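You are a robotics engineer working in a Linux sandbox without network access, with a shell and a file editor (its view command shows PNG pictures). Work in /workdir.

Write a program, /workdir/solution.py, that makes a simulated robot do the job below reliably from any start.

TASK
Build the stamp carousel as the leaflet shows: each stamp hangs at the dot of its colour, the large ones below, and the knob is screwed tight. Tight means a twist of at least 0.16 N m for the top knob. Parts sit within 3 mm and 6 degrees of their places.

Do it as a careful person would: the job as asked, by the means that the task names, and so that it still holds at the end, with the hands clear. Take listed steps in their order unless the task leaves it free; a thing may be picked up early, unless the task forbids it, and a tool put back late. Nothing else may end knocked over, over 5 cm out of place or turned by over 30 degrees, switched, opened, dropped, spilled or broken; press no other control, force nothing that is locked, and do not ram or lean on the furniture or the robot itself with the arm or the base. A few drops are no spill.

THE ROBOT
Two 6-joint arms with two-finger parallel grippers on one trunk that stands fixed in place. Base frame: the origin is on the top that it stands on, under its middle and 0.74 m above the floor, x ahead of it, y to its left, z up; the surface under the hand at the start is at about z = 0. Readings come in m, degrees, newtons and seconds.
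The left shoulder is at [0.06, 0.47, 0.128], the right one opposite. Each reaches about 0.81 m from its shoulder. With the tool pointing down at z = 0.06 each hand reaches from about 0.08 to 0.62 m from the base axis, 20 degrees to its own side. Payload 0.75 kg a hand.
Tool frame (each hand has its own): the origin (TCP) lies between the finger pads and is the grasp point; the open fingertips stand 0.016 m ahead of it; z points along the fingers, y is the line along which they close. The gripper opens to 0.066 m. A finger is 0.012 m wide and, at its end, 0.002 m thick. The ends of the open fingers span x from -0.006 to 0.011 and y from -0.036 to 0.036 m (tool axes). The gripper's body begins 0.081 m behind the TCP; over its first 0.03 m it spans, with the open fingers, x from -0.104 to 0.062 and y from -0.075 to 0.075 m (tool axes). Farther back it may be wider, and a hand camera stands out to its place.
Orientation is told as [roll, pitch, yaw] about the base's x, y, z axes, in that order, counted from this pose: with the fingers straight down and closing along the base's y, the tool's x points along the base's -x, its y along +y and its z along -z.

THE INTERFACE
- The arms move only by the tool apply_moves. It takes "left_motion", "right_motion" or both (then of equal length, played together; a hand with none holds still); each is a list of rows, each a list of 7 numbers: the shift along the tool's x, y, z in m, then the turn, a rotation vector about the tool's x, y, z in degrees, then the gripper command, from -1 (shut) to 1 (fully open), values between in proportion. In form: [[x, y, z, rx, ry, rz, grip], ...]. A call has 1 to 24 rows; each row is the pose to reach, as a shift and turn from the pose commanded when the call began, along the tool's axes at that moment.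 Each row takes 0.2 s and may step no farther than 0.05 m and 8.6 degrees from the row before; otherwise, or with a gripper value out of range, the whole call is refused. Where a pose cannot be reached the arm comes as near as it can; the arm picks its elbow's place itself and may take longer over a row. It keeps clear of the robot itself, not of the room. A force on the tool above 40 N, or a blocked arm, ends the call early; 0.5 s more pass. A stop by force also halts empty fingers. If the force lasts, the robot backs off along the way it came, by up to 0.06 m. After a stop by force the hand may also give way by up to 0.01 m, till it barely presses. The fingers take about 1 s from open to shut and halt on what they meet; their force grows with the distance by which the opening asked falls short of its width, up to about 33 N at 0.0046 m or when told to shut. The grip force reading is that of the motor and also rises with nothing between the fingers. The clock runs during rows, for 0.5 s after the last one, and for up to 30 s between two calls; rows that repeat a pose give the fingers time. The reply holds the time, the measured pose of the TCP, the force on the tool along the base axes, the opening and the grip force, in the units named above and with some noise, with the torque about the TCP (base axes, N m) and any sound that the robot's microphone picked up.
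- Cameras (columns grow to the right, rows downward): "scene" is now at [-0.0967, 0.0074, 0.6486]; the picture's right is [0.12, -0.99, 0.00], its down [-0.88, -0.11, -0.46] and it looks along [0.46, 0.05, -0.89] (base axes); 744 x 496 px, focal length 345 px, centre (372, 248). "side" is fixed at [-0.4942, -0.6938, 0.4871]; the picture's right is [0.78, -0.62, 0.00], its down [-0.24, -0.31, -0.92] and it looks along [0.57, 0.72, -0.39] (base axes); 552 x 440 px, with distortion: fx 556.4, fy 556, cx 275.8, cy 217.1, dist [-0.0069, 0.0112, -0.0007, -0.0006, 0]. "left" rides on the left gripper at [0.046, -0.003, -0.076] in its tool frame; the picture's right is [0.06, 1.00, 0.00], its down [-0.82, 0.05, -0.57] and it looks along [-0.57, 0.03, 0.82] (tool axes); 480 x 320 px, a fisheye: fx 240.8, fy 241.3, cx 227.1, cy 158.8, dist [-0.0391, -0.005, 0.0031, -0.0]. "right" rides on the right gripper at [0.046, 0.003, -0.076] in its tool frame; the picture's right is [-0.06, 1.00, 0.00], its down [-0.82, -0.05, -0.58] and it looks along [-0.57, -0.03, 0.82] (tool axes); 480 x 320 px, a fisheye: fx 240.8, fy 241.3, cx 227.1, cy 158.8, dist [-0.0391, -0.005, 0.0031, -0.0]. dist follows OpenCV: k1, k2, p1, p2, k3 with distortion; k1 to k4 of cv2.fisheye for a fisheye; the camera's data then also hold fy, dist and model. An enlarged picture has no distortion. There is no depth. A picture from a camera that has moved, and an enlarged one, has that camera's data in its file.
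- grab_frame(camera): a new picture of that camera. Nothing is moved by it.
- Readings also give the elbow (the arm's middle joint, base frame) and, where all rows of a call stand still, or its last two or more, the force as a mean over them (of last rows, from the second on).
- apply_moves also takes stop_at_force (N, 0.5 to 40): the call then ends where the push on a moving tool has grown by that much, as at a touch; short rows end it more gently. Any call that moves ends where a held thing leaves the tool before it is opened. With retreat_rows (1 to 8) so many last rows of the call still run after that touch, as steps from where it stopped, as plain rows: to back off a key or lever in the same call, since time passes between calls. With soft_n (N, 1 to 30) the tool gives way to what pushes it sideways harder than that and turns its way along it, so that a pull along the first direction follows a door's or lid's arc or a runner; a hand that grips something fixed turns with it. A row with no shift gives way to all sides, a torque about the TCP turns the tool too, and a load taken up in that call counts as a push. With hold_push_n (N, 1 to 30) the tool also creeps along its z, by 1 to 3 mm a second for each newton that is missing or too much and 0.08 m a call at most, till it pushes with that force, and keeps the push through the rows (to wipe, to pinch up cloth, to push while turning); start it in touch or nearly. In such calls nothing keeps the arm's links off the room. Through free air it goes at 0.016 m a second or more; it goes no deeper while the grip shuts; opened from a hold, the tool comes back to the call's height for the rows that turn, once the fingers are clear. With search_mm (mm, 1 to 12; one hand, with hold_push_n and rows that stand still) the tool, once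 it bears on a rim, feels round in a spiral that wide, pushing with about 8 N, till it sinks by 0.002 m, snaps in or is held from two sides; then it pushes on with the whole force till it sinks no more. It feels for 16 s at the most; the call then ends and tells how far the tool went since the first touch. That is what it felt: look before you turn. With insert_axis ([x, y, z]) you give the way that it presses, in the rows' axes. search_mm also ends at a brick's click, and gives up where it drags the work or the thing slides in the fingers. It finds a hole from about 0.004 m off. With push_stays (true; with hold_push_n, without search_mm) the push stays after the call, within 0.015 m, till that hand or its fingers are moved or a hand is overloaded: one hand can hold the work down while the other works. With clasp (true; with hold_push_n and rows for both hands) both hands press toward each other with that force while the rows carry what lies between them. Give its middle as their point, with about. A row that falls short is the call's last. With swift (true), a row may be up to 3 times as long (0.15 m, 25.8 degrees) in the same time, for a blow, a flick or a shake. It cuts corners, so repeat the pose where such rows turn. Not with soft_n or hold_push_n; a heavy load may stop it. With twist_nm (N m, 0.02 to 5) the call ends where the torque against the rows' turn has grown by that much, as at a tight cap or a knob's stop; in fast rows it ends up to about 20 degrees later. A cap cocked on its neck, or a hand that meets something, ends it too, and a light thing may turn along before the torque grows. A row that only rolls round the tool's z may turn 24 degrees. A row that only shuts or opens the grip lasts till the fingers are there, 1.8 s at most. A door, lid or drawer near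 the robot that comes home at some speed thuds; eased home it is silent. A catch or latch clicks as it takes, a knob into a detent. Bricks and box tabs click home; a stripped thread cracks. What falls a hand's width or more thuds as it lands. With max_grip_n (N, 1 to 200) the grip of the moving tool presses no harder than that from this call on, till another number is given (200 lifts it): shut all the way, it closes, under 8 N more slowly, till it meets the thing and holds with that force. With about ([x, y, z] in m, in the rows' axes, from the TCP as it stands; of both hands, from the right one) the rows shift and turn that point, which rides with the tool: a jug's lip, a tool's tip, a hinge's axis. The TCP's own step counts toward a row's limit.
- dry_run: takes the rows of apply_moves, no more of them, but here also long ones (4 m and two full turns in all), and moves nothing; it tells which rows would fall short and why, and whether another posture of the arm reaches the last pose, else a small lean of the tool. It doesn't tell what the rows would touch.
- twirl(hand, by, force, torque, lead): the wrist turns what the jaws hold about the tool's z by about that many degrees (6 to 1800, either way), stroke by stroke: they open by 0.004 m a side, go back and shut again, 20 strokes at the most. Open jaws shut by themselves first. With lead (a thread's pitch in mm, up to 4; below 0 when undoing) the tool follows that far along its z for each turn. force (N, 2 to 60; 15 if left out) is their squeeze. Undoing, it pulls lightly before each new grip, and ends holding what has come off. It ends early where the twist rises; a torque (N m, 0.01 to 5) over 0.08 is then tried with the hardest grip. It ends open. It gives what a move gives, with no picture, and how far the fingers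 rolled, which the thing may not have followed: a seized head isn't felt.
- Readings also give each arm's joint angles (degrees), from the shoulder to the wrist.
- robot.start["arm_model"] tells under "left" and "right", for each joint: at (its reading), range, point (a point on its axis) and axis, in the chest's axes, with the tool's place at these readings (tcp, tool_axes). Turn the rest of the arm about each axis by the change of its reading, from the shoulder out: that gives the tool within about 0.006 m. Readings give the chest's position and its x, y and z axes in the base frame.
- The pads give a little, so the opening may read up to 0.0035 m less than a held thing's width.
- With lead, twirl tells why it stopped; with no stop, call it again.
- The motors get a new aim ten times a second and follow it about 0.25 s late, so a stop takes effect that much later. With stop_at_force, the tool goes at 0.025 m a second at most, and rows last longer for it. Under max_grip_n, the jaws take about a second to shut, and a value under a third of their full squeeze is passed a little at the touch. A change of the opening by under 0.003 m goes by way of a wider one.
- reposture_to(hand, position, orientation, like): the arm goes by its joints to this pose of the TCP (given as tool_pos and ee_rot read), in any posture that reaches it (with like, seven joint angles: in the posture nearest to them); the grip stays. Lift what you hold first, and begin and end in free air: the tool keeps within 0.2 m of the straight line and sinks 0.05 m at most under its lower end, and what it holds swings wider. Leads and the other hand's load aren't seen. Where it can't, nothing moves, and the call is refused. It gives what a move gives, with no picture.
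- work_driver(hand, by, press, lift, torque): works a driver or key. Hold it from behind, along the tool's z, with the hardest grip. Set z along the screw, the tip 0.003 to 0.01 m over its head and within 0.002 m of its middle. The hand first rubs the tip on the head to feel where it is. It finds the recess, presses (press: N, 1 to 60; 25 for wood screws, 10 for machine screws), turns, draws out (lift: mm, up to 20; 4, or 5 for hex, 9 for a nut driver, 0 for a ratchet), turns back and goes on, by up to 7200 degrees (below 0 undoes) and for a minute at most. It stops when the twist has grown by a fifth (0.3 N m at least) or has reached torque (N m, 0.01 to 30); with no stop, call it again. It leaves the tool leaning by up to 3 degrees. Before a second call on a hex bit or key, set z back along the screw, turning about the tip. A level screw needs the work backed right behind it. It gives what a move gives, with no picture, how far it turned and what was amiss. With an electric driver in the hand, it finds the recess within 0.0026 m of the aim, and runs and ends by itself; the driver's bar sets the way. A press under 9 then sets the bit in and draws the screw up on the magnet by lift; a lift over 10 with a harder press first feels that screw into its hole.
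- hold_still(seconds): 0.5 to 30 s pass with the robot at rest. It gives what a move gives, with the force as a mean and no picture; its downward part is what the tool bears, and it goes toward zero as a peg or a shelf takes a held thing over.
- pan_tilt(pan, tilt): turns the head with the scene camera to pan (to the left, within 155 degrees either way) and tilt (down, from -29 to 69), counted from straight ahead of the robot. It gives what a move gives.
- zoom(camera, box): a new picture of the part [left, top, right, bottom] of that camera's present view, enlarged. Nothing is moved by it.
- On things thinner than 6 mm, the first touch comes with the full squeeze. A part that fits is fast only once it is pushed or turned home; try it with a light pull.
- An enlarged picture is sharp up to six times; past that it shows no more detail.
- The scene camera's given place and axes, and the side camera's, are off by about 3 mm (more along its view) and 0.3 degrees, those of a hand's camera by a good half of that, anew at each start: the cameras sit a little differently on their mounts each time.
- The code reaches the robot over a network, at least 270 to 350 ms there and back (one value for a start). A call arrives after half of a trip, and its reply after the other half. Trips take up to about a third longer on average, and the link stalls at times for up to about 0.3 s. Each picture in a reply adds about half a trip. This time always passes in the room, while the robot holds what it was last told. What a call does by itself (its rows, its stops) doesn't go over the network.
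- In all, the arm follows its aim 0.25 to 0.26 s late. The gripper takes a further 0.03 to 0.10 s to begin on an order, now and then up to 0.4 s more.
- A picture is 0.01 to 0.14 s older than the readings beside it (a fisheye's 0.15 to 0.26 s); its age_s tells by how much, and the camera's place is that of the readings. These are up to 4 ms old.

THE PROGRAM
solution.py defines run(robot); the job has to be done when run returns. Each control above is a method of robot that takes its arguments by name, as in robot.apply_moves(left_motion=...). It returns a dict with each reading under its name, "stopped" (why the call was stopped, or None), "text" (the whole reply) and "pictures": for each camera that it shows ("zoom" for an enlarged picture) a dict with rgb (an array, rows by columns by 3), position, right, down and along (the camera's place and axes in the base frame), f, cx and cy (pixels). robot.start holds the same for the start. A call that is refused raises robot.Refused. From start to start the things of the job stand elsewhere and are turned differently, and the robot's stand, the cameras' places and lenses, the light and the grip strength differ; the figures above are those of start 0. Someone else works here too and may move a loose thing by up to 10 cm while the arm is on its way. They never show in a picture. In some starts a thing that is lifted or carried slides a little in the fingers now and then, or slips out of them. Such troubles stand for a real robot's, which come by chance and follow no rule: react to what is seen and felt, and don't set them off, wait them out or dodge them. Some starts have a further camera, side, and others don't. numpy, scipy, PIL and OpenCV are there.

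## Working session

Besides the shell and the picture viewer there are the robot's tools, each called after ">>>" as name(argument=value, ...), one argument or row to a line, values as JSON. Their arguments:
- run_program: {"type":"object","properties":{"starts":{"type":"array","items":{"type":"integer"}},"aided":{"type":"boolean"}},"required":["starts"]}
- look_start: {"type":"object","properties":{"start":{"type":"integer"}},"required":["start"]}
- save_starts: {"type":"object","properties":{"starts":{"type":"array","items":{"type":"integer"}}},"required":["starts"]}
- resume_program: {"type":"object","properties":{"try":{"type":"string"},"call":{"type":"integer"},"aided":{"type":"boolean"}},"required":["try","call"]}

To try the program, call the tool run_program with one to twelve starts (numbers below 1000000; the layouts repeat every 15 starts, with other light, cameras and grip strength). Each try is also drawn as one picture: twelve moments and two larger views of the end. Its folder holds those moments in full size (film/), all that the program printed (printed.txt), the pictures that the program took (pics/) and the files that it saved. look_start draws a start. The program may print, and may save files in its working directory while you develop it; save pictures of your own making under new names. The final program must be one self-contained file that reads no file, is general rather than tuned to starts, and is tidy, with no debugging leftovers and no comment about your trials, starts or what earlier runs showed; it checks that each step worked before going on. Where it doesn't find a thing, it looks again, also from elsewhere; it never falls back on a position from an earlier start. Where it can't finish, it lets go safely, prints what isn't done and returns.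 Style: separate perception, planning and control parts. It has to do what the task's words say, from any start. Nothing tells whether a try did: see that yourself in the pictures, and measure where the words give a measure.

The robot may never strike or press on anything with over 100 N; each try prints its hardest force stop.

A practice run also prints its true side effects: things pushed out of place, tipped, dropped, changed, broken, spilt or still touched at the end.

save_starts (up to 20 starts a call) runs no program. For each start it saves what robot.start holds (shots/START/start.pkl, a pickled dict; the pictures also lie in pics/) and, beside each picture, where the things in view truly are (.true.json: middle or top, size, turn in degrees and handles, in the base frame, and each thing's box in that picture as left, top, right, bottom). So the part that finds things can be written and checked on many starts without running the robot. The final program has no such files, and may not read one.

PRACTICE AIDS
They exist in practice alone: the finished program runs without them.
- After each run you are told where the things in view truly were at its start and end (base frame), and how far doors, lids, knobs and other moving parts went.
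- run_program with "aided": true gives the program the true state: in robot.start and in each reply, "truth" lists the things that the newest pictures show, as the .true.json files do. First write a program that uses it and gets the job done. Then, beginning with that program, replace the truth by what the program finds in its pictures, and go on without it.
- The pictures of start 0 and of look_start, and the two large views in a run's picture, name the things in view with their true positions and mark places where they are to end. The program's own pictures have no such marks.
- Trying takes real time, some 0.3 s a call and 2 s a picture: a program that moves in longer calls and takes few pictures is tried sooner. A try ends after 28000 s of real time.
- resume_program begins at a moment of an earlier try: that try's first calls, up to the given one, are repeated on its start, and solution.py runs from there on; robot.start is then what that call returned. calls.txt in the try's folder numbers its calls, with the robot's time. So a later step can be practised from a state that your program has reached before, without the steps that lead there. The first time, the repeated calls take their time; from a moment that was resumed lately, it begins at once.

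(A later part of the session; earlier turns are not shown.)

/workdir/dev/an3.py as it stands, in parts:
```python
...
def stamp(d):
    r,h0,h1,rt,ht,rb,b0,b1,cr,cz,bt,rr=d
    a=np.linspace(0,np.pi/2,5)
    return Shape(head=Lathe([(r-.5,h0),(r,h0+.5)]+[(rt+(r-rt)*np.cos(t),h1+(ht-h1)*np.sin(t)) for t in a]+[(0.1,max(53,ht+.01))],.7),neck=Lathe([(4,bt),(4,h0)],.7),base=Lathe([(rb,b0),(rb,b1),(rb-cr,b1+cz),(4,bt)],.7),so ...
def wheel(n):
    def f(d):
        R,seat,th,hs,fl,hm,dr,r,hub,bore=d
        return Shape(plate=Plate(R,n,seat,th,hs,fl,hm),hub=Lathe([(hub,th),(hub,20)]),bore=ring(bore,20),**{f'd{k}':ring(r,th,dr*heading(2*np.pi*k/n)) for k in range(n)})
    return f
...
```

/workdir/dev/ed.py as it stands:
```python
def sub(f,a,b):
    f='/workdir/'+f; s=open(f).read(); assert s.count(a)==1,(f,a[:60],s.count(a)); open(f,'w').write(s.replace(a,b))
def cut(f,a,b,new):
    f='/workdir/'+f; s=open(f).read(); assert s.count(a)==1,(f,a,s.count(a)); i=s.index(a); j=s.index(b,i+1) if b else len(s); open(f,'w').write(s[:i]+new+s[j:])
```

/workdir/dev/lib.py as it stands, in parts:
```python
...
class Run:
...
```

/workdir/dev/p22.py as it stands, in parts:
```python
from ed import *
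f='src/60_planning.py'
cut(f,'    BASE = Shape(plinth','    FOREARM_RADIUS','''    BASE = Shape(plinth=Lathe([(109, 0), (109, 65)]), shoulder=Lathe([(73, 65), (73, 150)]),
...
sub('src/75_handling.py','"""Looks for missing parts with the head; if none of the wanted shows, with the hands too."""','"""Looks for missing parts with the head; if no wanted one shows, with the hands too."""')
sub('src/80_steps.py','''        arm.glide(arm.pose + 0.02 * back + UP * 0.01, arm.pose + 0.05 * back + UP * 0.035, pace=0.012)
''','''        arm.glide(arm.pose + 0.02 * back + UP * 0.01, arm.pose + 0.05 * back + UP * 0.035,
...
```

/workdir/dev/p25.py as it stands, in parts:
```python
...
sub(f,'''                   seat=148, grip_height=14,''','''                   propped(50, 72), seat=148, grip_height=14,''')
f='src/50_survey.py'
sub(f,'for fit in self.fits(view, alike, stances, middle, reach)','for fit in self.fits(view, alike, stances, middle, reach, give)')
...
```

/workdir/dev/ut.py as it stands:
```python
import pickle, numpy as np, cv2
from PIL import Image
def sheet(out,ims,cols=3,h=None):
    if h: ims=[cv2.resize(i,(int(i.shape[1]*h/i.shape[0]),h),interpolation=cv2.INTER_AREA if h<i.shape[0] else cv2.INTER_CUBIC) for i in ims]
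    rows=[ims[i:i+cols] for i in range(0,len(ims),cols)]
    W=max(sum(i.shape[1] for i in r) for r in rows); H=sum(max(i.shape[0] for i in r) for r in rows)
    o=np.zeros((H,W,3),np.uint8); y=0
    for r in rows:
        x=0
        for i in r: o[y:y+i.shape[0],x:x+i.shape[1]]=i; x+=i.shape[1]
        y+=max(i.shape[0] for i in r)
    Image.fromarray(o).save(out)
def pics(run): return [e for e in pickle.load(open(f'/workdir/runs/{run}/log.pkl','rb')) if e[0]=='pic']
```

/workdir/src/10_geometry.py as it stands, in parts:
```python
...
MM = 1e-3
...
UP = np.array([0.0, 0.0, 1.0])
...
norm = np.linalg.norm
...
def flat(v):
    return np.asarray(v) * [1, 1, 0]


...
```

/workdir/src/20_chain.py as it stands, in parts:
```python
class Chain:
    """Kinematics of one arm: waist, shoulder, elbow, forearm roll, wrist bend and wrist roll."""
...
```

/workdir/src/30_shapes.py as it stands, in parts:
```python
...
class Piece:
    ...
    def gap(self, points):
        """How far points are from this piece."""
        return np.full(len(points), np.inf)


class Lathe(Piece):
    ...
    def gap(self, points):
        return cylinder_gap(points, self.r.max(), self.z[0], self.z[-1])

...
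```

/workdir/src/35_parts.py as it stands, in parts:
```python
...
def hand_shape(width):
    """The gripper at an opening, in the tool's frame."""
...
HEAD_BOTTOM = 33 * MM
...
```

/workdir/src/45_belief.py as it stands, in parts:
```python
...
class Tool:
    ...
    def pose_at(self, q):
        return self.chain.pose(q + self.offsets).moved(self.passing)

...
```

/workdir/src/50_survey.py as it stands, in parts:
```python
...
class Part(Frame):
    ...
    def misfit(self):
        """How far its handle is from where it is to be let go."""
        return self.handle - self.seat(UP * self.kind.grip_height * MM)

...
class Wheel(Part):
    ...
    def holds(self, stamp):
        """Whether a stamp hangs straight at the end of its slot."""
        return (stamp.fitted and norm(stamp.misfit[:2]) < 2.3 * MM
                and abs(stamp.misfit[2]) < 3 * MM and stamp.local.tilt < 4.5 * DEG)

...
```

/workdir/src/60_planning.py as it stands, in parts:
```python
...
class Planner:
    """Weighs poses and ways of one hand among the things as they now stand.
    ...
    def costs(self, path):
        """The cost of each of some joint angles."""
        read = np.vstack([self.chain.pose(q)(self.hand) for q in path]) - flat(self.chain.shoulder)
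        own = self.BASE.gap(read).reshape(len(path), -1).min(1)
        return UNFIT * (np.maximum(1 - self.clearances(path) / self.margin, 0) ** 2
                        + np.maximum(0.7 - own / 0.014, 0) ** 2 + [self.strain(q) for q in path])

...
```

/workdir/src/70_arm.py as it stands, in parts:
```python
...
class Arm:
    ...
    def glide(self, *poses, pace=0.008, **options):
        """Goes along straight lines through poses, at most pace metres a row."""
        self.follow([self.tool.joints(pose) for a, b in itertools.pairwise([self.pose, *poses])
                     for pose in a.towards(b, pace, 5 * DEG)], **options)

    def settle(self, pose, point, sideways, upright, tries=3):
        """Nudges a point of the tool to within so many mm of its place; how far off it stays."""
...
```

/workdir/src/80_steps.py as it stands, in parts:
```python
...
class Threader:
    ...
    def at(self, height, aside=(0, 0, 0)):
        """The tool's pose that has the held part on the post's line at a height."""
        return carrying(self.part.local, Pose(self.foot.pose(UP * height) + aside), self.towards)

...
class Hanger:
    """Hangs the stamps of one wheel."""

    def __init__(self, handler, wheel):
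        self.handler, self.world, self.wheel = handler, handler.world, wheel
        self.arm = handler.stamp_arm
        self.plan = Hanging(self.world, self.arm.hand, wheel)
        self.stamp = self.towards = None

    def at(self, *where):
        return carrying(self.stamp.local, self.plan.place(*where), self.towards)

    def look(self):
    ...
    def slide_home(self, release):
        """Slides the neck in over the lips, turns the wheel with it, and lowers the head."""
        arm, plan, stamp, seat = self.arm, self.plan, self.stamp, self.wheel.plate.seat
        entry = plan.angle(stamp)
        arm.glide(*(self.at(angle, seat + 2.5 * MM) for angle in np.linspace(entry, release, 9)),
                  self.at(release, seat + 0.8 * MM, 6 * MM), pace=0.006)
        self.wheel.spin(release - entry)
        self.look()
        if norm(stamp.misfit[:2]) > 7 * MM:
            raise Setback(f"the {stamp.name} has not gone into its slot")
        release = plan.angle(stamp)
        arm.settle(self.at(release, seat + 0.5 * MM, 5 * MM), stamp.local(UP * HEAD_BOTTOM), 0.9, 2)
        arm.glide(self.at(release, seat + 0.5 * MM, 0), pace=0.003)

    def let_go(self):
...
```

```bash
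cd /workdir/dev; cat lib.py | head -80; cat resume.py; cat t23.py | head -30
```

```text
import sys,glob,pickle
sys.path.insert(0,'/workdir/dev')
for _f in sorted(glob.glob('/workdir/src/*.py')): exec(compile(open(_f).read(),_f,'exec'))
from ut import *
np.set_printoptions(suppress=True,linewidth=200,precision=2)
def draw(view,fits,s=1,gamma=0.7):
    im=(255*(view.rgb/255.)**gamma).astype(np.uint8)
    im=cv2.resize(im,None,fx=s,fy=s,interpolation=cv2.INTER_CUBIC)
    for f in fits if isinstance(fits,list) else [fits]:
        o=f.outline if isinstance(f,Fit) else f
        if o is None: continue
        off,sure=o.offsets(view,2) if len(o) else (np.zeros(0),)*2; h=(abs(off)<1.3)*np.minimum(1,2*sure)
        for (u,v),k in zip((o.pixels+.5)*s-.5,h):
            cv2.circle(im,(int(round(u*16)),int(round(v*16))),10,(0,255,0) if k>.5 else (255,0,0),-1,cv2.LINE_AA,4)
    return im
def _un(x):
    if isinstance(x,dict):
        k=x.get('_')
        if k=='Pose': return Pose(x['p'],x['R'])
        if k=='Shape': return hand_shape(x['w']) if 'w' in x else PEG if x['n']=='PEG' else MAST[int(x['n'][4:])][0] if x['n'].startswith('MAST') else globals().get(x['n']).shape
        if k=='Fingers': return Fingers(x['w'])
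        if k=='obj':
            o=object.__new__(globals()[x['c']]); o.__dict__.update(_un(x['d'])); return o
        return {a:_un(b) for a,b in x.items()}
    if isinstance(x,(list,tuple)): return type(x)(_un(y) for y in x)
    return x
class Run:
    def __init__(s,name):
        s.dir=sorted(glob.glob(f'/workdir/runs/*{name}'))[-1]; s.pics={}; s.fits={}; s.calls={}; s.moves=[]; s.other=[]; s.kw={}
        with open(s.dir+'/rec.pkl','rb') as f:
            while True:
                try: e=pickle.load(f)
                except Exception: break
                if e[0]=='start': s.start=e[1]; s.pics.update({'s'+k:p for k,p in e[1].get('pictures',{}).items()})
                elif e[0]=='pic': s.pics[e[1]]=e[3]; s.kw[e[1]]=e[2]
                elif e[0]=='fit': s.fits[e[1]]=e[2:]
                elif e[0]=='call': s.calls[e[1]]=e[2:]
                elif e[0]=='move': s.moves.append(_un(e[1:]))
                else: s.other.append(_un(e))
    def pic(s,i):
        p=dict(s.pics[i])
        if isinstance(p['rgb'],bytes): p['rgb']=cv2.imdecode(np.frombuffer(p['rgb'],np.uint8),1)
        return p
    def fit(s,n):
        i,vp,things,guess,cov,screens,pose,share,a,k=_un(s.fits[n])
        v=View(s.pic(i)); v.pose=vp
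        return v,things,guess,cov,screens,pose
    def overlay(s,n,scale=1,refit=False):
        v,things,guess,cov,screens,pose=s.fit(n)
        if refit: pose=fit_pose(v,things,guess,cov,screens).pose
        o=Outline(v,[(a,pose@b,*c) for a,b,*c in things],screens)
        if len(o):
            off,sure=o.offsets(v,2); f=Fit(pose,cov,o,np.zeros(6),None,(abs(off)<1.3)*np.minimum(1,2*sure))
        else: f=Fit(pose,cov,o)
        im=draw(v,f,scale)
        if v.size[0]==480: im=im[::-1,::-1].copy()
        cv2.putText(im,'%d @%s %.2f'%(n,s.fits[n][0],f.share),(3,16),0,.55,(0,255,255),2); return im
def state(run,call):
    import io,zlib
    class U(pickle.Unpickler):
        def persistent_load(s,x): return None if 'robot' in x else eval(x)
    r=run if isinstance(run,Run) else Run(run)
    e=[e for e in r.other if e[0]=='state' and e[1]==call][0]
    j=U(io.BytesIO(zlib.decompress(e[2]))).load()
    for t in j.world.tools.values(): t.__dict__.setdefault('barred',[])
    return j
from lib import *
import base64
r=Run(sys.argv[1]); c=int(sys.argv[2]); s=[e for e in r.other if e[0]=='state' and e[1]==c][0]
open('/workdir/solution.py','a').write('\n_CALL=%d\n_STATE=%r\n'%(c,base64.b64encode(s[2])))
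from lib import *
import re,time
from PIL import Image
ims=[]
for n,nm in (('019_start35','large'),('019_start36','small'),('028_start6','large'),('028_start8','small')):
    R=Run(n); L=open(R.dir+'/log.txt').read()
    c=int(re.search(r'the %s wheel slipped.*?\[(\d+) \d+s\] == recover'%nm,L,re.S)[1]); j=state(R,c); w=j.world; part=getattr(w,nm+'_wheel')
    ks=[k for k in R.kw if k>c and R.kw[k]['camera']=='scene'][:22]
    T=[t for k in ks for t in R.calls[k][2]['truth'] if nm+' wheel' in t['name']][0]; ctr=np.array(T['centre'])
    def mk(k):
        v=View(R.pic(k),w.overhead); v.pose=w.overhead.pose; return v
    v=min((mk(k) for k in ks if R.pic(k)['f']<1500),key=lambda v:norm(v.project(ctr)-v.size/2))
    t=time.time(); best=[]
    m0=World.merit
    def m(v,p,f): r=m0(v,p,f); best.append((r,f)); return r
    w.merit=m
    w.spot(v,[part],flat(ctr)+UP*(.004 if ctr[2]<.07 else .074),.16)
    r,f=max(best,key=lambda x:x[0])
    print(n,'lost',part.lost,'%.2f'%r,np.round((f.pose(part.shape.middle)-ctr)*1e3),'tilt %.0f true %s'%(f.pose.tilt/DEG,T['tilt']),len(best),'%.1fs'%(time.time()-t))
    im=draw(v,f); u=v.project(ctr); rr=int(.11*v.focal[0]/norm(ctr-v.pose.p)); ims.append(cv2.resize(cv2.getRectSubPix(im,(2*rr,2*rr),tuple(map(float,u))),(400,400)))
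Image.fromarray(np.hstack(ims)).save('/workdir/pics/a.png')
```

```bash
cd /workdir/dev; cat > t24.py <<'EOF'
from lib import *
for d in sorted(glob.glob('/workdir/runs/02[19]_*')):
    R=Run(d.split('/')[-1]); out=[]
    for m in R.moves:
        call,hand,q0,qc,q,ins,loads,pose,F,w=m
        ch=Chain(R.start,hand); sk=hand_shape(w).skin
        g=[Planner.BASE.gap(p(sk)-flat(ch.shoulder)) for p in (ch.pose(q),pose)]
        if min(g[0].min(),g[1].min())<0.008: out.append((call,hand[0],round(g[0].min()*1e3,1),round(g[1].min()*1e3,1),np.round(sk[g[1].argmin()]*1e3).tolist(),round(pose(sk)[g[1].argmin(),2]*1e3),F))
    print(d[-7:],*[tuple(float(x) if isinstance(x,np.floating) else x for x in o) for o in sorted(out,key=lambda o:o[3])[:2]])
EOF
python3 t24.py
```

```text
start41
start42 (427, 'l', 12.2, 7.9, [14.0, 27.0, -6.0], 64, [2.1, 0.7, -5.3])
start43
start44 (448, 'l', 3.4, 7.6, [-104.0, -23.0, -96.0], 160, [0.9, -4.9, 0.0]) (449, 'l', 5.2, 8.0, [-104.0, -23.0, -96.0], 182, [0.8, 0.4, -5.2])
start45 (125, 'r', 4.3, 7.7, [10.0, -11.0, 16.0], 46, [1.1, 4.2, 1.4]) (126, 'r', 4.2, 7.8, [10.0, -11.0, 16.0], 67, [-0.8, -0.7, -4.2])
start46
start47
start48
start49
start50
start51 (442, 'l', 12.0, 6.2, [30.0, 75.0, -115.0], 142, [-4.9, -7.7, 3.4]) (441, 'l', 12.1, 6.4, [30.0, 75.0, -115.0], 142, [-1.5, -8.3, 3.5])
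start52
start53
start54 (253, 'r', 6.0, 7.8, [10.0, 11.0, 16.0], 47, [-1.9, 5.2, 2.1]) (254, 'r', 6.9, 8.8, [10.0, 11.0, 16.0], 69, [-1.0, 0.1, -3.9])
start55 (343, 'r', 6.4, 14.1, [10.0, 8.0, 16.0], 69, [0.5, -1.2, -4.0]) (342, 'r', 5.6, 14.5, [10.0, 8.0, 16.0], 47, [1.4, 4.3, 1.5])
start56
start57
start58 (482, 'r', 7.9, 1.8, [62.0, 7.0, -82.0], 145, [-0.1, 2.0, 2.9]) (480, 'r', 8.6, 2.1, [62.0, 7.0, -82.0], 146, [-0.5, -0.4, 2.5])
start59 (455, 'l', 5.9, 11.4, [62.0, 7.0, -70.0], 134, [-0.2, 0.6, -5.8]) (454, 'l', 7.5, 12.6, [62.0, 7.0, -70.0], 113, [1.1, -0.5, 4.7])
start60 (226, 'r', 5.8, 9.1, [10.0, 11.0, 16.0], 47, [0.8, 4.1, 0.9]) (227, 'r', 6.2, 9.5, [10.0, 11.0, 16.0], 69, [-0.2, -0.6, -5.2])
start61
start62 (425, 'r', 10.0, 7.5, [62.0, -7.0, -70.0], 133, [0.1, 3.6, 0.7]) (424, 'r', 10.4, 7.9, [62.0, -7.0, -70.0], 133, [-1.5, -0.9, 2.9])
```

```bash
cd /workdir/dev; cat > p27.py <<'EOF'
from ed import *
sub('src/60_planning.py','''        read = np.vstack([self.chain.pose(q)(self.hand) for q in path]) - flat(self.chain.shoulder)
        own = self.BASE.gap(read).reshape(len(path), -1).min(1)
''','''        read_and_true = np.vstack([pose(self.hand) for q in path
                                   for pose in (self.chain.pose(q), self.tool.pose_at(q))])
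        own = self.BASE.gap(read_and_true - flat(self.chain.shoulder)).reshape(len(path), -1).min(1)
''')
EOF
python3 p27.py; cat audit.py; python3 audit.py 029; cd ..; python3 dev/lint.py | tail -1; for d in runs/029_*; do echo $d $(grep "roll 3 " $d/log.txt | tail -4 | awk '{print $6}') $(grep "seen knob" $d/log.txt | tail -1 | cut -c10-80); done
```

```text
import sys,glob,re
from lib import *
ims=[]
for d in sorted(glob.glob(f'/workdir/runs/{sys.argv[1]}*')):
    R=Run(d.split('/')[-1]); L=open(d+'/log.txt').read()
    for w in ('large','small'):
        m=re.findall(r'\[(\d+) \d+s\] == inspect '+w,L)
        if not m: continue
        c=int(m[-1]); k=[k for k in R.kw if k>c and R.kw[k]['camera']=='scene'][0]
        p=R.pic(k); im=p['rgb']; h,wd=im.shape[:2]
        f=[f for f in R.fits.values() if f[0]==k][-1]
        v=View(p); v.pose=Pose(f[1]['p'],f[1]['R']); c0=f[3]['p']+[0,0,.012]; u=v.project(c0); r=int((0.088 if w=='large' else 0.056)*v.focal[0]/norm(c0-v.pose.p))
        im=cv2.getRectSubPix(im,(2*r,2*r),tuple(map(float,u))); im=cv2.resize(im,(330,330),interpolation=cv2.INTER_CUBIC)
        im=(255*(im/255.)**.8).astype(np.uint8); cv2.putText(im,d[-2:],(3,18),0,.6,(0,255,255),2); ims.append(im)
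while len(ims)%5: ims.append(ims[0]*0)
from PIL import Image
Image.fromarray(np.vstack([np.hstack(ims[i:i+5]) for i in range(0,len(ims),5)])).save('/workdir/pics/a.png')
long []
runs/029_start51 0.31 0.37 0.41 0.42 ] seen knob right [139.9 -35.3 170. ] tilt 0.8 yaw -0.4
runs/029_start52 0.33 0.40 0.38 0.42 ] seen knob right [161.7 -23.1 169.6] tilt 0.4 yaw -0.0
runs/029_start53 0.30 0.36 0.39 0.45 ] seen knob left [177.5 14.4 169.5] tilt 0.7 yaw -0.1
runs/029_start54 0.34 0.36 0.46 0.42 ] seen knob right [162.8 -45.7 169.4] tilt 0.4 yaw -0.4
runs/029_start55 0.36 0.39 0.45 0.39 ] seen knob right [159. -3.1 169.9] tilt 0.9 yaw -0.6
runs/029_start56 0.32 0.30 0.37 0.39 ] seen knob right [150.9 -15.2 169.4] tilt 0.8 yaw -0.5
runs/029_start57 0.29 0.38 0.40 0.46 ] seen knob right [143.8 -22.5 169.9] tilt 1.0 yaw -0.2
runs/029_start58 0.32 0.34 0.44 0.43 ] seen knob left [135.9 7. 168.8] tilt 0.8 yaw -0.0
runs/029_start59 0.13 0.34 0.40 0.41 ] seen knob left [168.3 16.1 169.4] tilt 0.3 yaw -0.6
runs/029_start60 0.39 0.38 0.42 0.43 ] seen knob right [147.5 -24.6 169.2] tilt 0.4 yaw 0.0
runs/029_start61 0.34 0.41 0.40 0.55 ] seen knob right [140.7 -5. 170.1] tilt 0.5 yaw -0.0
runs/029_start62 0.31 0.38 0.44 0.43 ] seen knob right [155.6 -42.2 169.6] tilt 0.7 yaw -0.1
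```

View /workdir/pics/a.png

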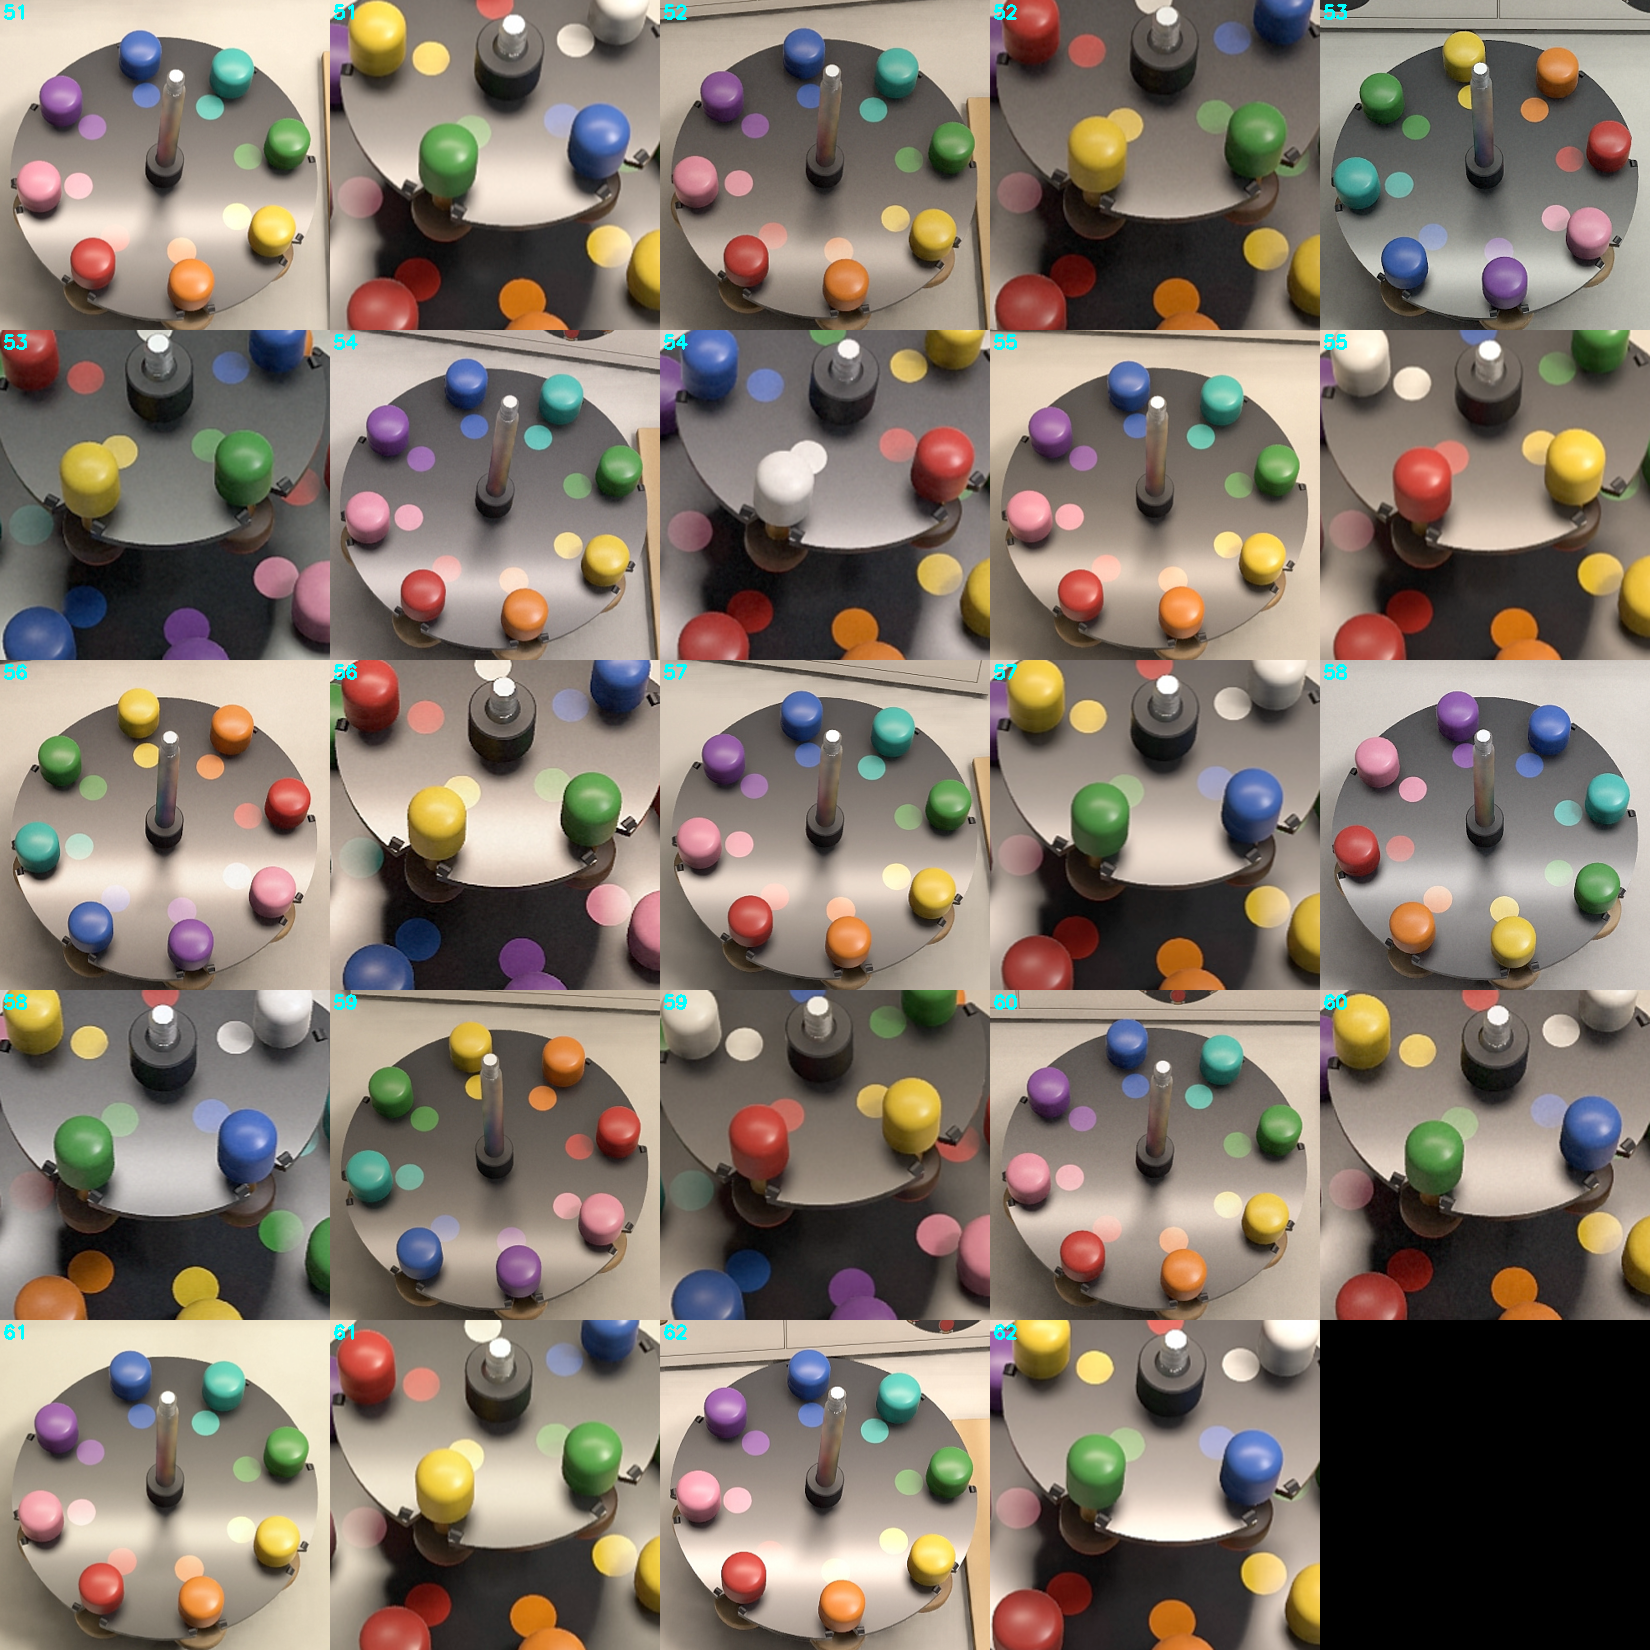

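```bash
cd /workdir/dev; ls ../runs/029_start56/pics | tail -3; ls -d ../runs/* | sed 's/.*\///; s/_.*//' | uniq -c | tr '\n' ' '; cat > t25.py <<'EOF'
from lib import *
for d in sorted(glob.glob('/workdir/runs/%s_*'%sys.argv[1])):
    R=Run(d.split('/')[-1])
    T=[c[2]['truth'] for k,c in sorted(R.calls.items()) if c[2].get('truth') and sum('small stamp' in t['name'] for t in c[2]['truth'])==3 and any('small wheel' in t['name'] for t in c[2]['truth'])]
    if not T: continue
    T=T[-1]
    if d.endswith('start0'): print(T[-1],T[-4])
    for nm,n in (('large',8),('small',5)):
        W=[t for t in T if nm+' wheel' in t['name']][0]; S=[t for t in T if nm+' stamp' in t['name']]; F=[t for t in T if 'foot' in t['name']][0]
        print(d[-7:],nm,'wheel-foot',np.round((np.array(W['centre'])-F['centre'])[:2]*1e3,1),'r',np.array([norm((np.array(s['centre'])-F['centre'])[:2])*1e3 for s in S]).round(1),'tilt',[s['tilt'] for s in S])
EOF
python3 t25.py 028; grep -h "hung.*small" ../runs/029_start5[2368]/log.txt
```

```text
615_zoom.png
616_zoom.json
616_zoom.png
      1 002       1 003       3 004       1 005       6 006       1 007      12 008       1 009       2 010       3 011       1 012       1 013       1 014       3 015       9 016       6 017       1 018      10 019       1 020      10 021       1 022       1 023       1 024       1 025       1 026       1 027      10 028      12 029 _start1 large wheel-foot [1. 0.] r [68.1 68.8 67.7 66.6 65.9 66.9 67.1 66.9] tilt [0, 0, 0, 0, 0, 0, 0, 0]
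_start1 small wheel-foot [0. 0.] r [40.3 40.1 37.2] tilt [0, 0, 0]
start10 large wheel-foot [0. 0.] r [67.7 68.1 65.7 67.5 66.6 67.5 68.  68.2] tilt [0, 0, 0, 0, 0, 0, 0, 0]
start10 small wheel-foot [-1.  0.] r [38.8 39.2 38. ] tilt [0, 0, 0]
_start2 large wheel-foot [1. 0.] r [68.  67.5 66.9 67.7 67.4 67.5 66.6 67.3] tilt [0, 0, 0, 0, 0, 0, 0, 0]
_start2 small wheel-foot [0. 0.] r [38.5 38.5 39.3] tilt [0, 0, 0]
_start3 large wheel-foot [0. 0.] r [68.3 66.7 67.7 67.9 67.4 68.9 68.3 67.9] tilt [0, 0, 0, 0, 0, 0, 0, 0]
_start3 small wheel-foot [-1.  0.] r [37.1 39.6 40.3] tilt [0, 0, 0]
_start4 large wheel-foot [0. 0.] r [67.7 67.9 67.7 67.9 68.3 66.9 66.4 66.9] tilt [0, 0, 0, 0, 0, 0, 0, 0]
_start4 small wheel-foot [0. 0.] r [39.4 39.6 39.3] tilt [0, 0, 0]
_start5 large wheel-foot [1. 1.] r [67.4 67.1 67.1 68.2 68.  68.2 68.5 68.1] tilt [0, 0, 0, 0, 0, 0, 0, 0]
_start5 small wheel-foot [1. 0.] r [40.2 84.9 38.1] tilt [0, 92, 0]
_start6 large wheel-foot [ 14. 276.] r [192.2 275.  312.8 155.8 141.7 263.  222.7 250.1] tilt [0, 0, 0, 0, 0, 0, 0, 0]
_start6 small wheel-foot [-119.  216.] r [328.7 198.1 175.5] tilt [0, 0, 0]
_start7 large wheel-foot [0. 0.] r [66.6 67.9 66.  67.9 68.2 67.1 68.  67.9] tilt [0, 0, 0, 0, 0, 0, 0, 0]
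_start7 small wheel-foot [1. 0.] r [40.  37.5 39. ] tilt [0, 0, 0]
_start8 large wheel-foot [0. 0.] r [68.1 67.2 67.6 66.5 66.2 66.5 67.6 67.4] tilt [0, 0, 0, 0, 0, 0, 0, 0]
_start8 small wheel-foot [-2. 59.] r [399.  265.2 263.8] tilt [0, 0, 0]
_start9 large wheel-foot [1. 0.] r [67.1 67.3 65.2 67.9 66.9 69.6 68.  67.3] tilt [0, 0, 0, 0, 0, 0, 0, 0]
_start9 small wheel-foot [0. 0.] r [40.6 40.4 38.5] tilt [0, 0, 0]
[375 551s]     hung white small stamp right rad/tan/z [ 0.3 -0.4  0.9] tilt 0.1 
[395 582s]     hung red small stamp right rad/tan/z [ 1.4 -0.2  0.2] tilt 0.5 
[417 614s]     hung yellow small stamp right rad/tan/z [ 0.9 -0.4  0.2] tilt 0.2 
[438 647s]     hung green small stamp right rad/tan/z [ 1.2 -0.1  0.3] tilt 0.3 
[461 678s]     hung blue small stamp right rad/tan/z [ 1.2 -0.6 -0. ] tilt 0.2 
[352 546s]     hung white small stamp right rad/tan/z [ 1.  -0.5  0.2] tilt 0.2 
[372 578s]     hung red small stamp right rad/tan/z [ 0.5 -0.5  1.1] tilt 0.2 
[392 610s]     hung yellow small stamp right rad/tan/z [0.6 0.6 0.8] tilt 0.1 
[413 643s]     hung green small stamp right rad/tan/z [ 0.8 -0.4  1.1] tilt 0.1 
[432 673s]     hung blue small stamp right rad/tan/z [ 0.5  0.6 -0. ] tilt 0.1 
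[364 535s]     hung white small stamp right rad/tan/z [ 1.2 -0.   0.5] tilt 0.2 
[383 564s]     hung red small stamp right rad/tan/z [ 0.7 -0.2 -0.5] tilt 0.4 
[407 597s]     hung yellow small stamp right rad/tan/z [0.3 0.9 0.8] tilt 0.3 
[427 628s]     hung green small stamp right rad/tan/z [ 0.7 -0.2 -0.5] tilt 0.2 
[448 657s]     hung blue small stamp right rad/tan/z [ 0.7 -0.5  0.2] tilt 0.2 
[400 595s]     hung red small stamp right rad/tan/z [1.5 0.  0.2] tilt 0.2 
[422 626s]     hung yellow small stamp right rad/tan/z [ 1.  -0.4  0.7] tilt 0.2 
[447 662s]     hung green small stamp right rad/tan/z [2.2 0.2 0.7] tilt 0.1 
[473 698s]     hung blue small stamp right rad/tan/z [ 2.1 -0.6  0.8] tilt 0.1 
[498 734s]     hung white small stamp right rad/tan/z [-0.1 -0.8  0.7] tilt 0.3 
```

View /workdir/runs/029_start56/film.png

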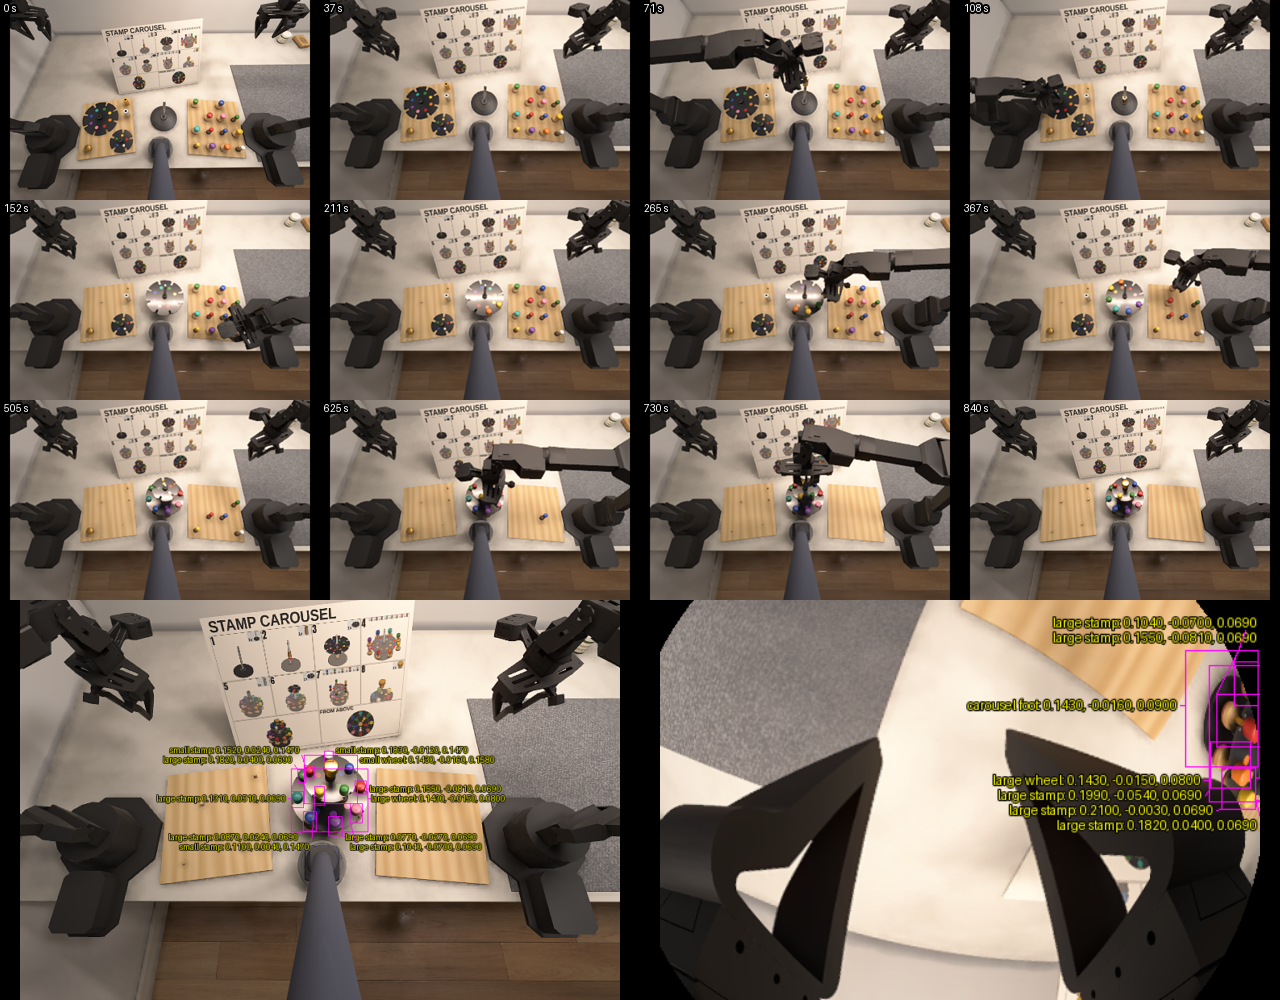

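```bash
cd /workdir; awk '/== hang_next small/{n++} n==2' runs/029_start56/log.txt | cut -c1-170; awk '/== hang_next small/{n++} n==3' runs/029_start58/log.txt | tail -22 | cut -c1-170
```

```text
[364 535s] == hang_next small wheel
[365 535s]     stock resm:470 0.93/123 yesm:471 0.92/110 grsm:472 0.96/156 blsm:473 0.96/134
[365 535s]   -- take right red small stamp 
[365 535s]     route [[115.0, -89.0, 224.0], [80.0, -211.0, 92.0]] worst [0.0, 0.0, 0.0] 0.6s
[367 542s]     travel right [  80. -211.   92.] miss [0.5 1.6 1.2] q [ 85. -18. 137.   0.  55.   1.] F [1.4, 5.9, 0.1] w 31.7
[368 542s]       fit 474 right SMALL_STAMP 1 share 0.90 n 118 [ 0.1  0.  -0.9] [-0.2  0.1 -0. ] chi 0 0.1s
[368 542s]     seen red small stamp right [  80.4 -211.9    7.9] tilt 0.0 yaw 0.0 
[369 544s]     glide miss [-0.   0.3  0.4] F [-1.7, 0.3, 3.3] w 31.7
[370 546s]     grip (0, 25) 23.4 F [-1.0, -3.7, 3.3] w 15.6
[371 547s]     glide miss [-0.1  0.7 -0.8] F [0.3, 0.1, -4.4] w 15.6 load [  80.2 -211.4   29.1] tilt 0.2 yaw 0.1 
[372 547s]       fit 475 right SMALL_STAMP 1 share 0.94 n 97 [0.7 0.8 0.2] [-0.1 -0.8 -0. ] chi 1 0.1s
[372 547s]     held red small stamp right [-1.7 -0.2 -1.1] [-9.5  0.6] 
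[372 547s]     route [[79.0, -213.0, 82.0], [165.0, -124.0, 206.0]] worst [0.0, 0.0, 1.1] 0.4s
[374 551s]     travel right [180. -76. 181.] miss [-2.8 -0.3  0.4] q [72.  4. 94.  2. 75. -8.] F [-2.1, -7.1, -2.4] w 15.6 load [177.6 -76.  128.6] tilt 0.4 yaw -3.9 
[375 551s]       fit 476 right SMALL_STAMP 1 share 0.96 n 99 [-0.  -0.1  0.1] [-0.3 -0.2  0. ] chi 0 0.1s
[375 551s]     held red small stamp right [-1.7 -0.2 -1.1] [-9.6  0.7] 
[375 551s]       fit 477 right SMALL_WHEEL 1 share 0.93 n 108 [ 0.1 -0.2  0.1] [0.  0.1 0.1] chi 0 0.1s
[375 551s]     seen small wheel right [150.2 -14.5 148.1] tilt 0.1 yaw 80.4 
[376 553s]     glide miss [-1.8 -0.1 -0.3] F [-1.3, -8.8, -3.3] w 15.6 load [173.8 -65.8 127.9] tilt 0.3 yaw -3.7 
[377 554s]     settle 1 [-0.8  0.3 -0.7] trim [-0.   -0.05  0.01  0.02 -0.01 -0.  ]
[378 559s]     glide miss [ 0.7 -1.1 -0.8] F [-0.8, -1.9, 0.4] w 15.6 load [122.9 -42.5 124.4] tilt 0.4 yaw -4.0 
[379 559s]       fit 478 right SMALL_STAMP 1 share 0.92 n 67 [-0.  -0.2  0.2] [-0.1 -0.1  0. ] chi 0 0.1s
[379 559s]     held red small stamp right [-1.7 -0.1 -1.2] [-9.6  0.7] 
[379 559s]       fit 479 right SMALL_WHEEL 1 share 0.94 n 131 [-0.6 -0.5 -0.1] [-0.2  0.1  2.8] chi 2 0.1s
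[379 559s]     seen small wheel right [150.  -14.7 148.1] tilt 0.2 yaw 10.5 
[380 561s]     glide miss [ 0.3  0.2 -0.6] F [0.1, 2.7, 4.9] w 15.6 load [124.  -42.3 118.6] tilt 0.2 yaw -4.1 
[381 562s]     grip (0.0318,) 0.1 F [-0.6, 1.1, 2.4] w 31.7
[382 564s]     glide miss [-0.2 -0.4 -1.9] F [0.7, 1.6, -4.5] w 31.7
[383 564s]       fit 480 right SMALL_WHEEL 1 share 0.82 n 139 [-0.  -0.1  0.2] [ 0.3 -0.6 -0.4] chi 1 0.1s
[383 564s]       fit 481 right SMALL_WHEEL 1 share 0.81 n 138 [-0.  -0.1  0.2] [ 0.3 -0.7 -0.5] chi 1 0.1s
[383 564s]     seen small wheel right [150.  -14.7 148.1] tilt 0.3 yaw 10.1 
[383 564s]       fit 482 right SMALL_STAMP 1 share 0.93 n 102 [-0.5 -0.1  0.3] [ 0.6 -0.7 -0.1] chi 1 0.1s
[383 564s]     hung red small stamp right rad/tan/z [ 0.7 -0.2 -0.5] tilt 0.4 
[431 639s]     route [[139.0, -340.0, 85.0], [157.0, -99.0, 207.0]] worst [0.0, 0.0, 1.0] 0.4s
[433 644s]     travel right [169. -51. 182.] miss [-1.7 -0.9  0.9] q [76. 15. 79.  2. 83. -5.] F [-1.6, -8.0, -3.2] w 15.6 load [167.5 -53.  129. ] tilt 0.2 yaw 24.8 
[434 644s]       fit 527 right SMALL_STAMP 1 share 0.99 n 78 [-0.  -0.5  1.1] [0.1 0.1 0. ] chi 1 0.1s
[434 644s]     held green small stamp right [-0.9 -0.1 -0.7] [1. 0.] 
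[434 644s]       fit 528 right SMALL_WHEEL 1 share 0.88 n 86 [-0.5 -0.4  0.2] [0.1 0.2 0.1] chi 0 0.1s
[434 644s]     seen small wheel right [135.6   6.8 148. ] tilt 0.1 yaw -60.4 
[435 646s]     glide miss [-2.6 -0.3  1. ] F [-2.6, -9.3, -3.4] w 15.6 load [161.3 -42.7 129. ] tilt 0.4 yaw 24.9 
[438 649s]     settle 3 [-1.8  0.6  0.1] trim [-0.13  0.08  0.02 -0.12 -0.04  0.12]
[439 654s]     glide miss [-1.2  0.1 -1.6] F [-0.9, -4.5, -0.8] w 15.6 load [107.6 -21.  123.4] tilt 0.2 yaw 24.6 
[440 654s]       fit 529 right SMALL_STAMP 1 share 0.92 n 58 [ 0.  -0.4  1.1] [ 0.2 -0.1  0. ] chi 0 0.1s
[440 654s]     held green small stamp right [-0.8 -0.1 -1. ] [1.  0.1] 
[440 654s]       fit 530 right SMALL_WHEEL 1 share 0.91 n 77 [-0.  -0.5  0.1] [-0.7 -0.   0.2] chi 1 0.1s
[440 654s]     seen small wheel right [135.6   6.6 148. ] tilt 0.3 yaw -133.8 
[443 658s]     settle 3 [-0.9  0.7  0.4] trim [-0.11 -0.03  0.16 -0.08 -0.09  0.02]
[444 659s]     glide miss [-1.  -0.   1.3] F [0.4, -1.2, 1.5] w 15.6 load [107.9 -21.1 120.4] tilt 0.3 yaw 24.6 
[445 661s]     grip (0.0318,) 0.0 F [-0.4, 1.9, 3.0] w 31.7
[446 662s]     glide miss [-1.  -0.   1.6] F [-0.9, -5.2, -4.2] w 31.7
[447 662s]       fit 531 right SMALL_WHEEL 1 share 0.80 n 125 [-0.2 -0.   0.3] [0.2 0.1 0.1] chi 0 0.1s
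[447 662s]       fit 532 right SMALL_WHEEL 1 share 0.80 n 124 [-0.2 -0.   0.3] [0.3 0.1 0.1] chi 0 0.1s
[447 662s]     seen small wheel right [135.6   6.7 148.1] tilt 0.2 yaw -133.7 
[447 662s]       fit 533 right SMALL_STAMP 1 share 0.91 n 90 [ 0.2 -1.5 -0.9] [ 0.3 -0.3  0.2] chi 2 0.1s
[447 662s]     hung green small stamp right rad/tan/z [2.2 0.2 0.7] tilt 0.1 
```

```bash
cd /workdir/dev; cat > p28.py <<'EOF'
from ed import *
sub('src/80_steps.py','''        arm.settle(self.at(release, seat + 0.5 * MM, 5 * MM), stamp.local(UP * HEAD_BOTTOM), 0.9, 2)
        arm.glide(self.at(release, seat + 0.5 * MM, 0), pace=0.003)
''','''        arm.settle(self.at(release, seat + 0.3 * MM, 5 * MM), stamp.local(UP * HEAD_BOTTOM), 1.2, 2)
        arm.glide(*(self.at(release, seat - self.NUDGE, raised) for raised in (3 * MM, 0)),
                  pace=0.003)
''')
sub('src/80_steps.py','''    """Hangs the stamps of one wheel."""
''','''    """Hangs the stamps of one wheel."""

    NUDGE = 1.6 * MM
''')
sub('src/80_steps.py','''"""Slides the neck in over the lips, turns the wheel with it, and lowers the head."""''',
'''"""Slides the neck in, turns the wheel with it, and lowers it against the slot's end."""''')
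sub('src/50_survey.py','norm(stamp.misfit[:2]) < 2.3 * MM','norm(stamp.misfit[:2]) < 2 * MM')
EOF
python3 p28.py; cd ..; python3 dev/lint.py | tail -1; ./mk
```

```text
long []
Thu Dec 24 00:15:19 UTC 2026
```

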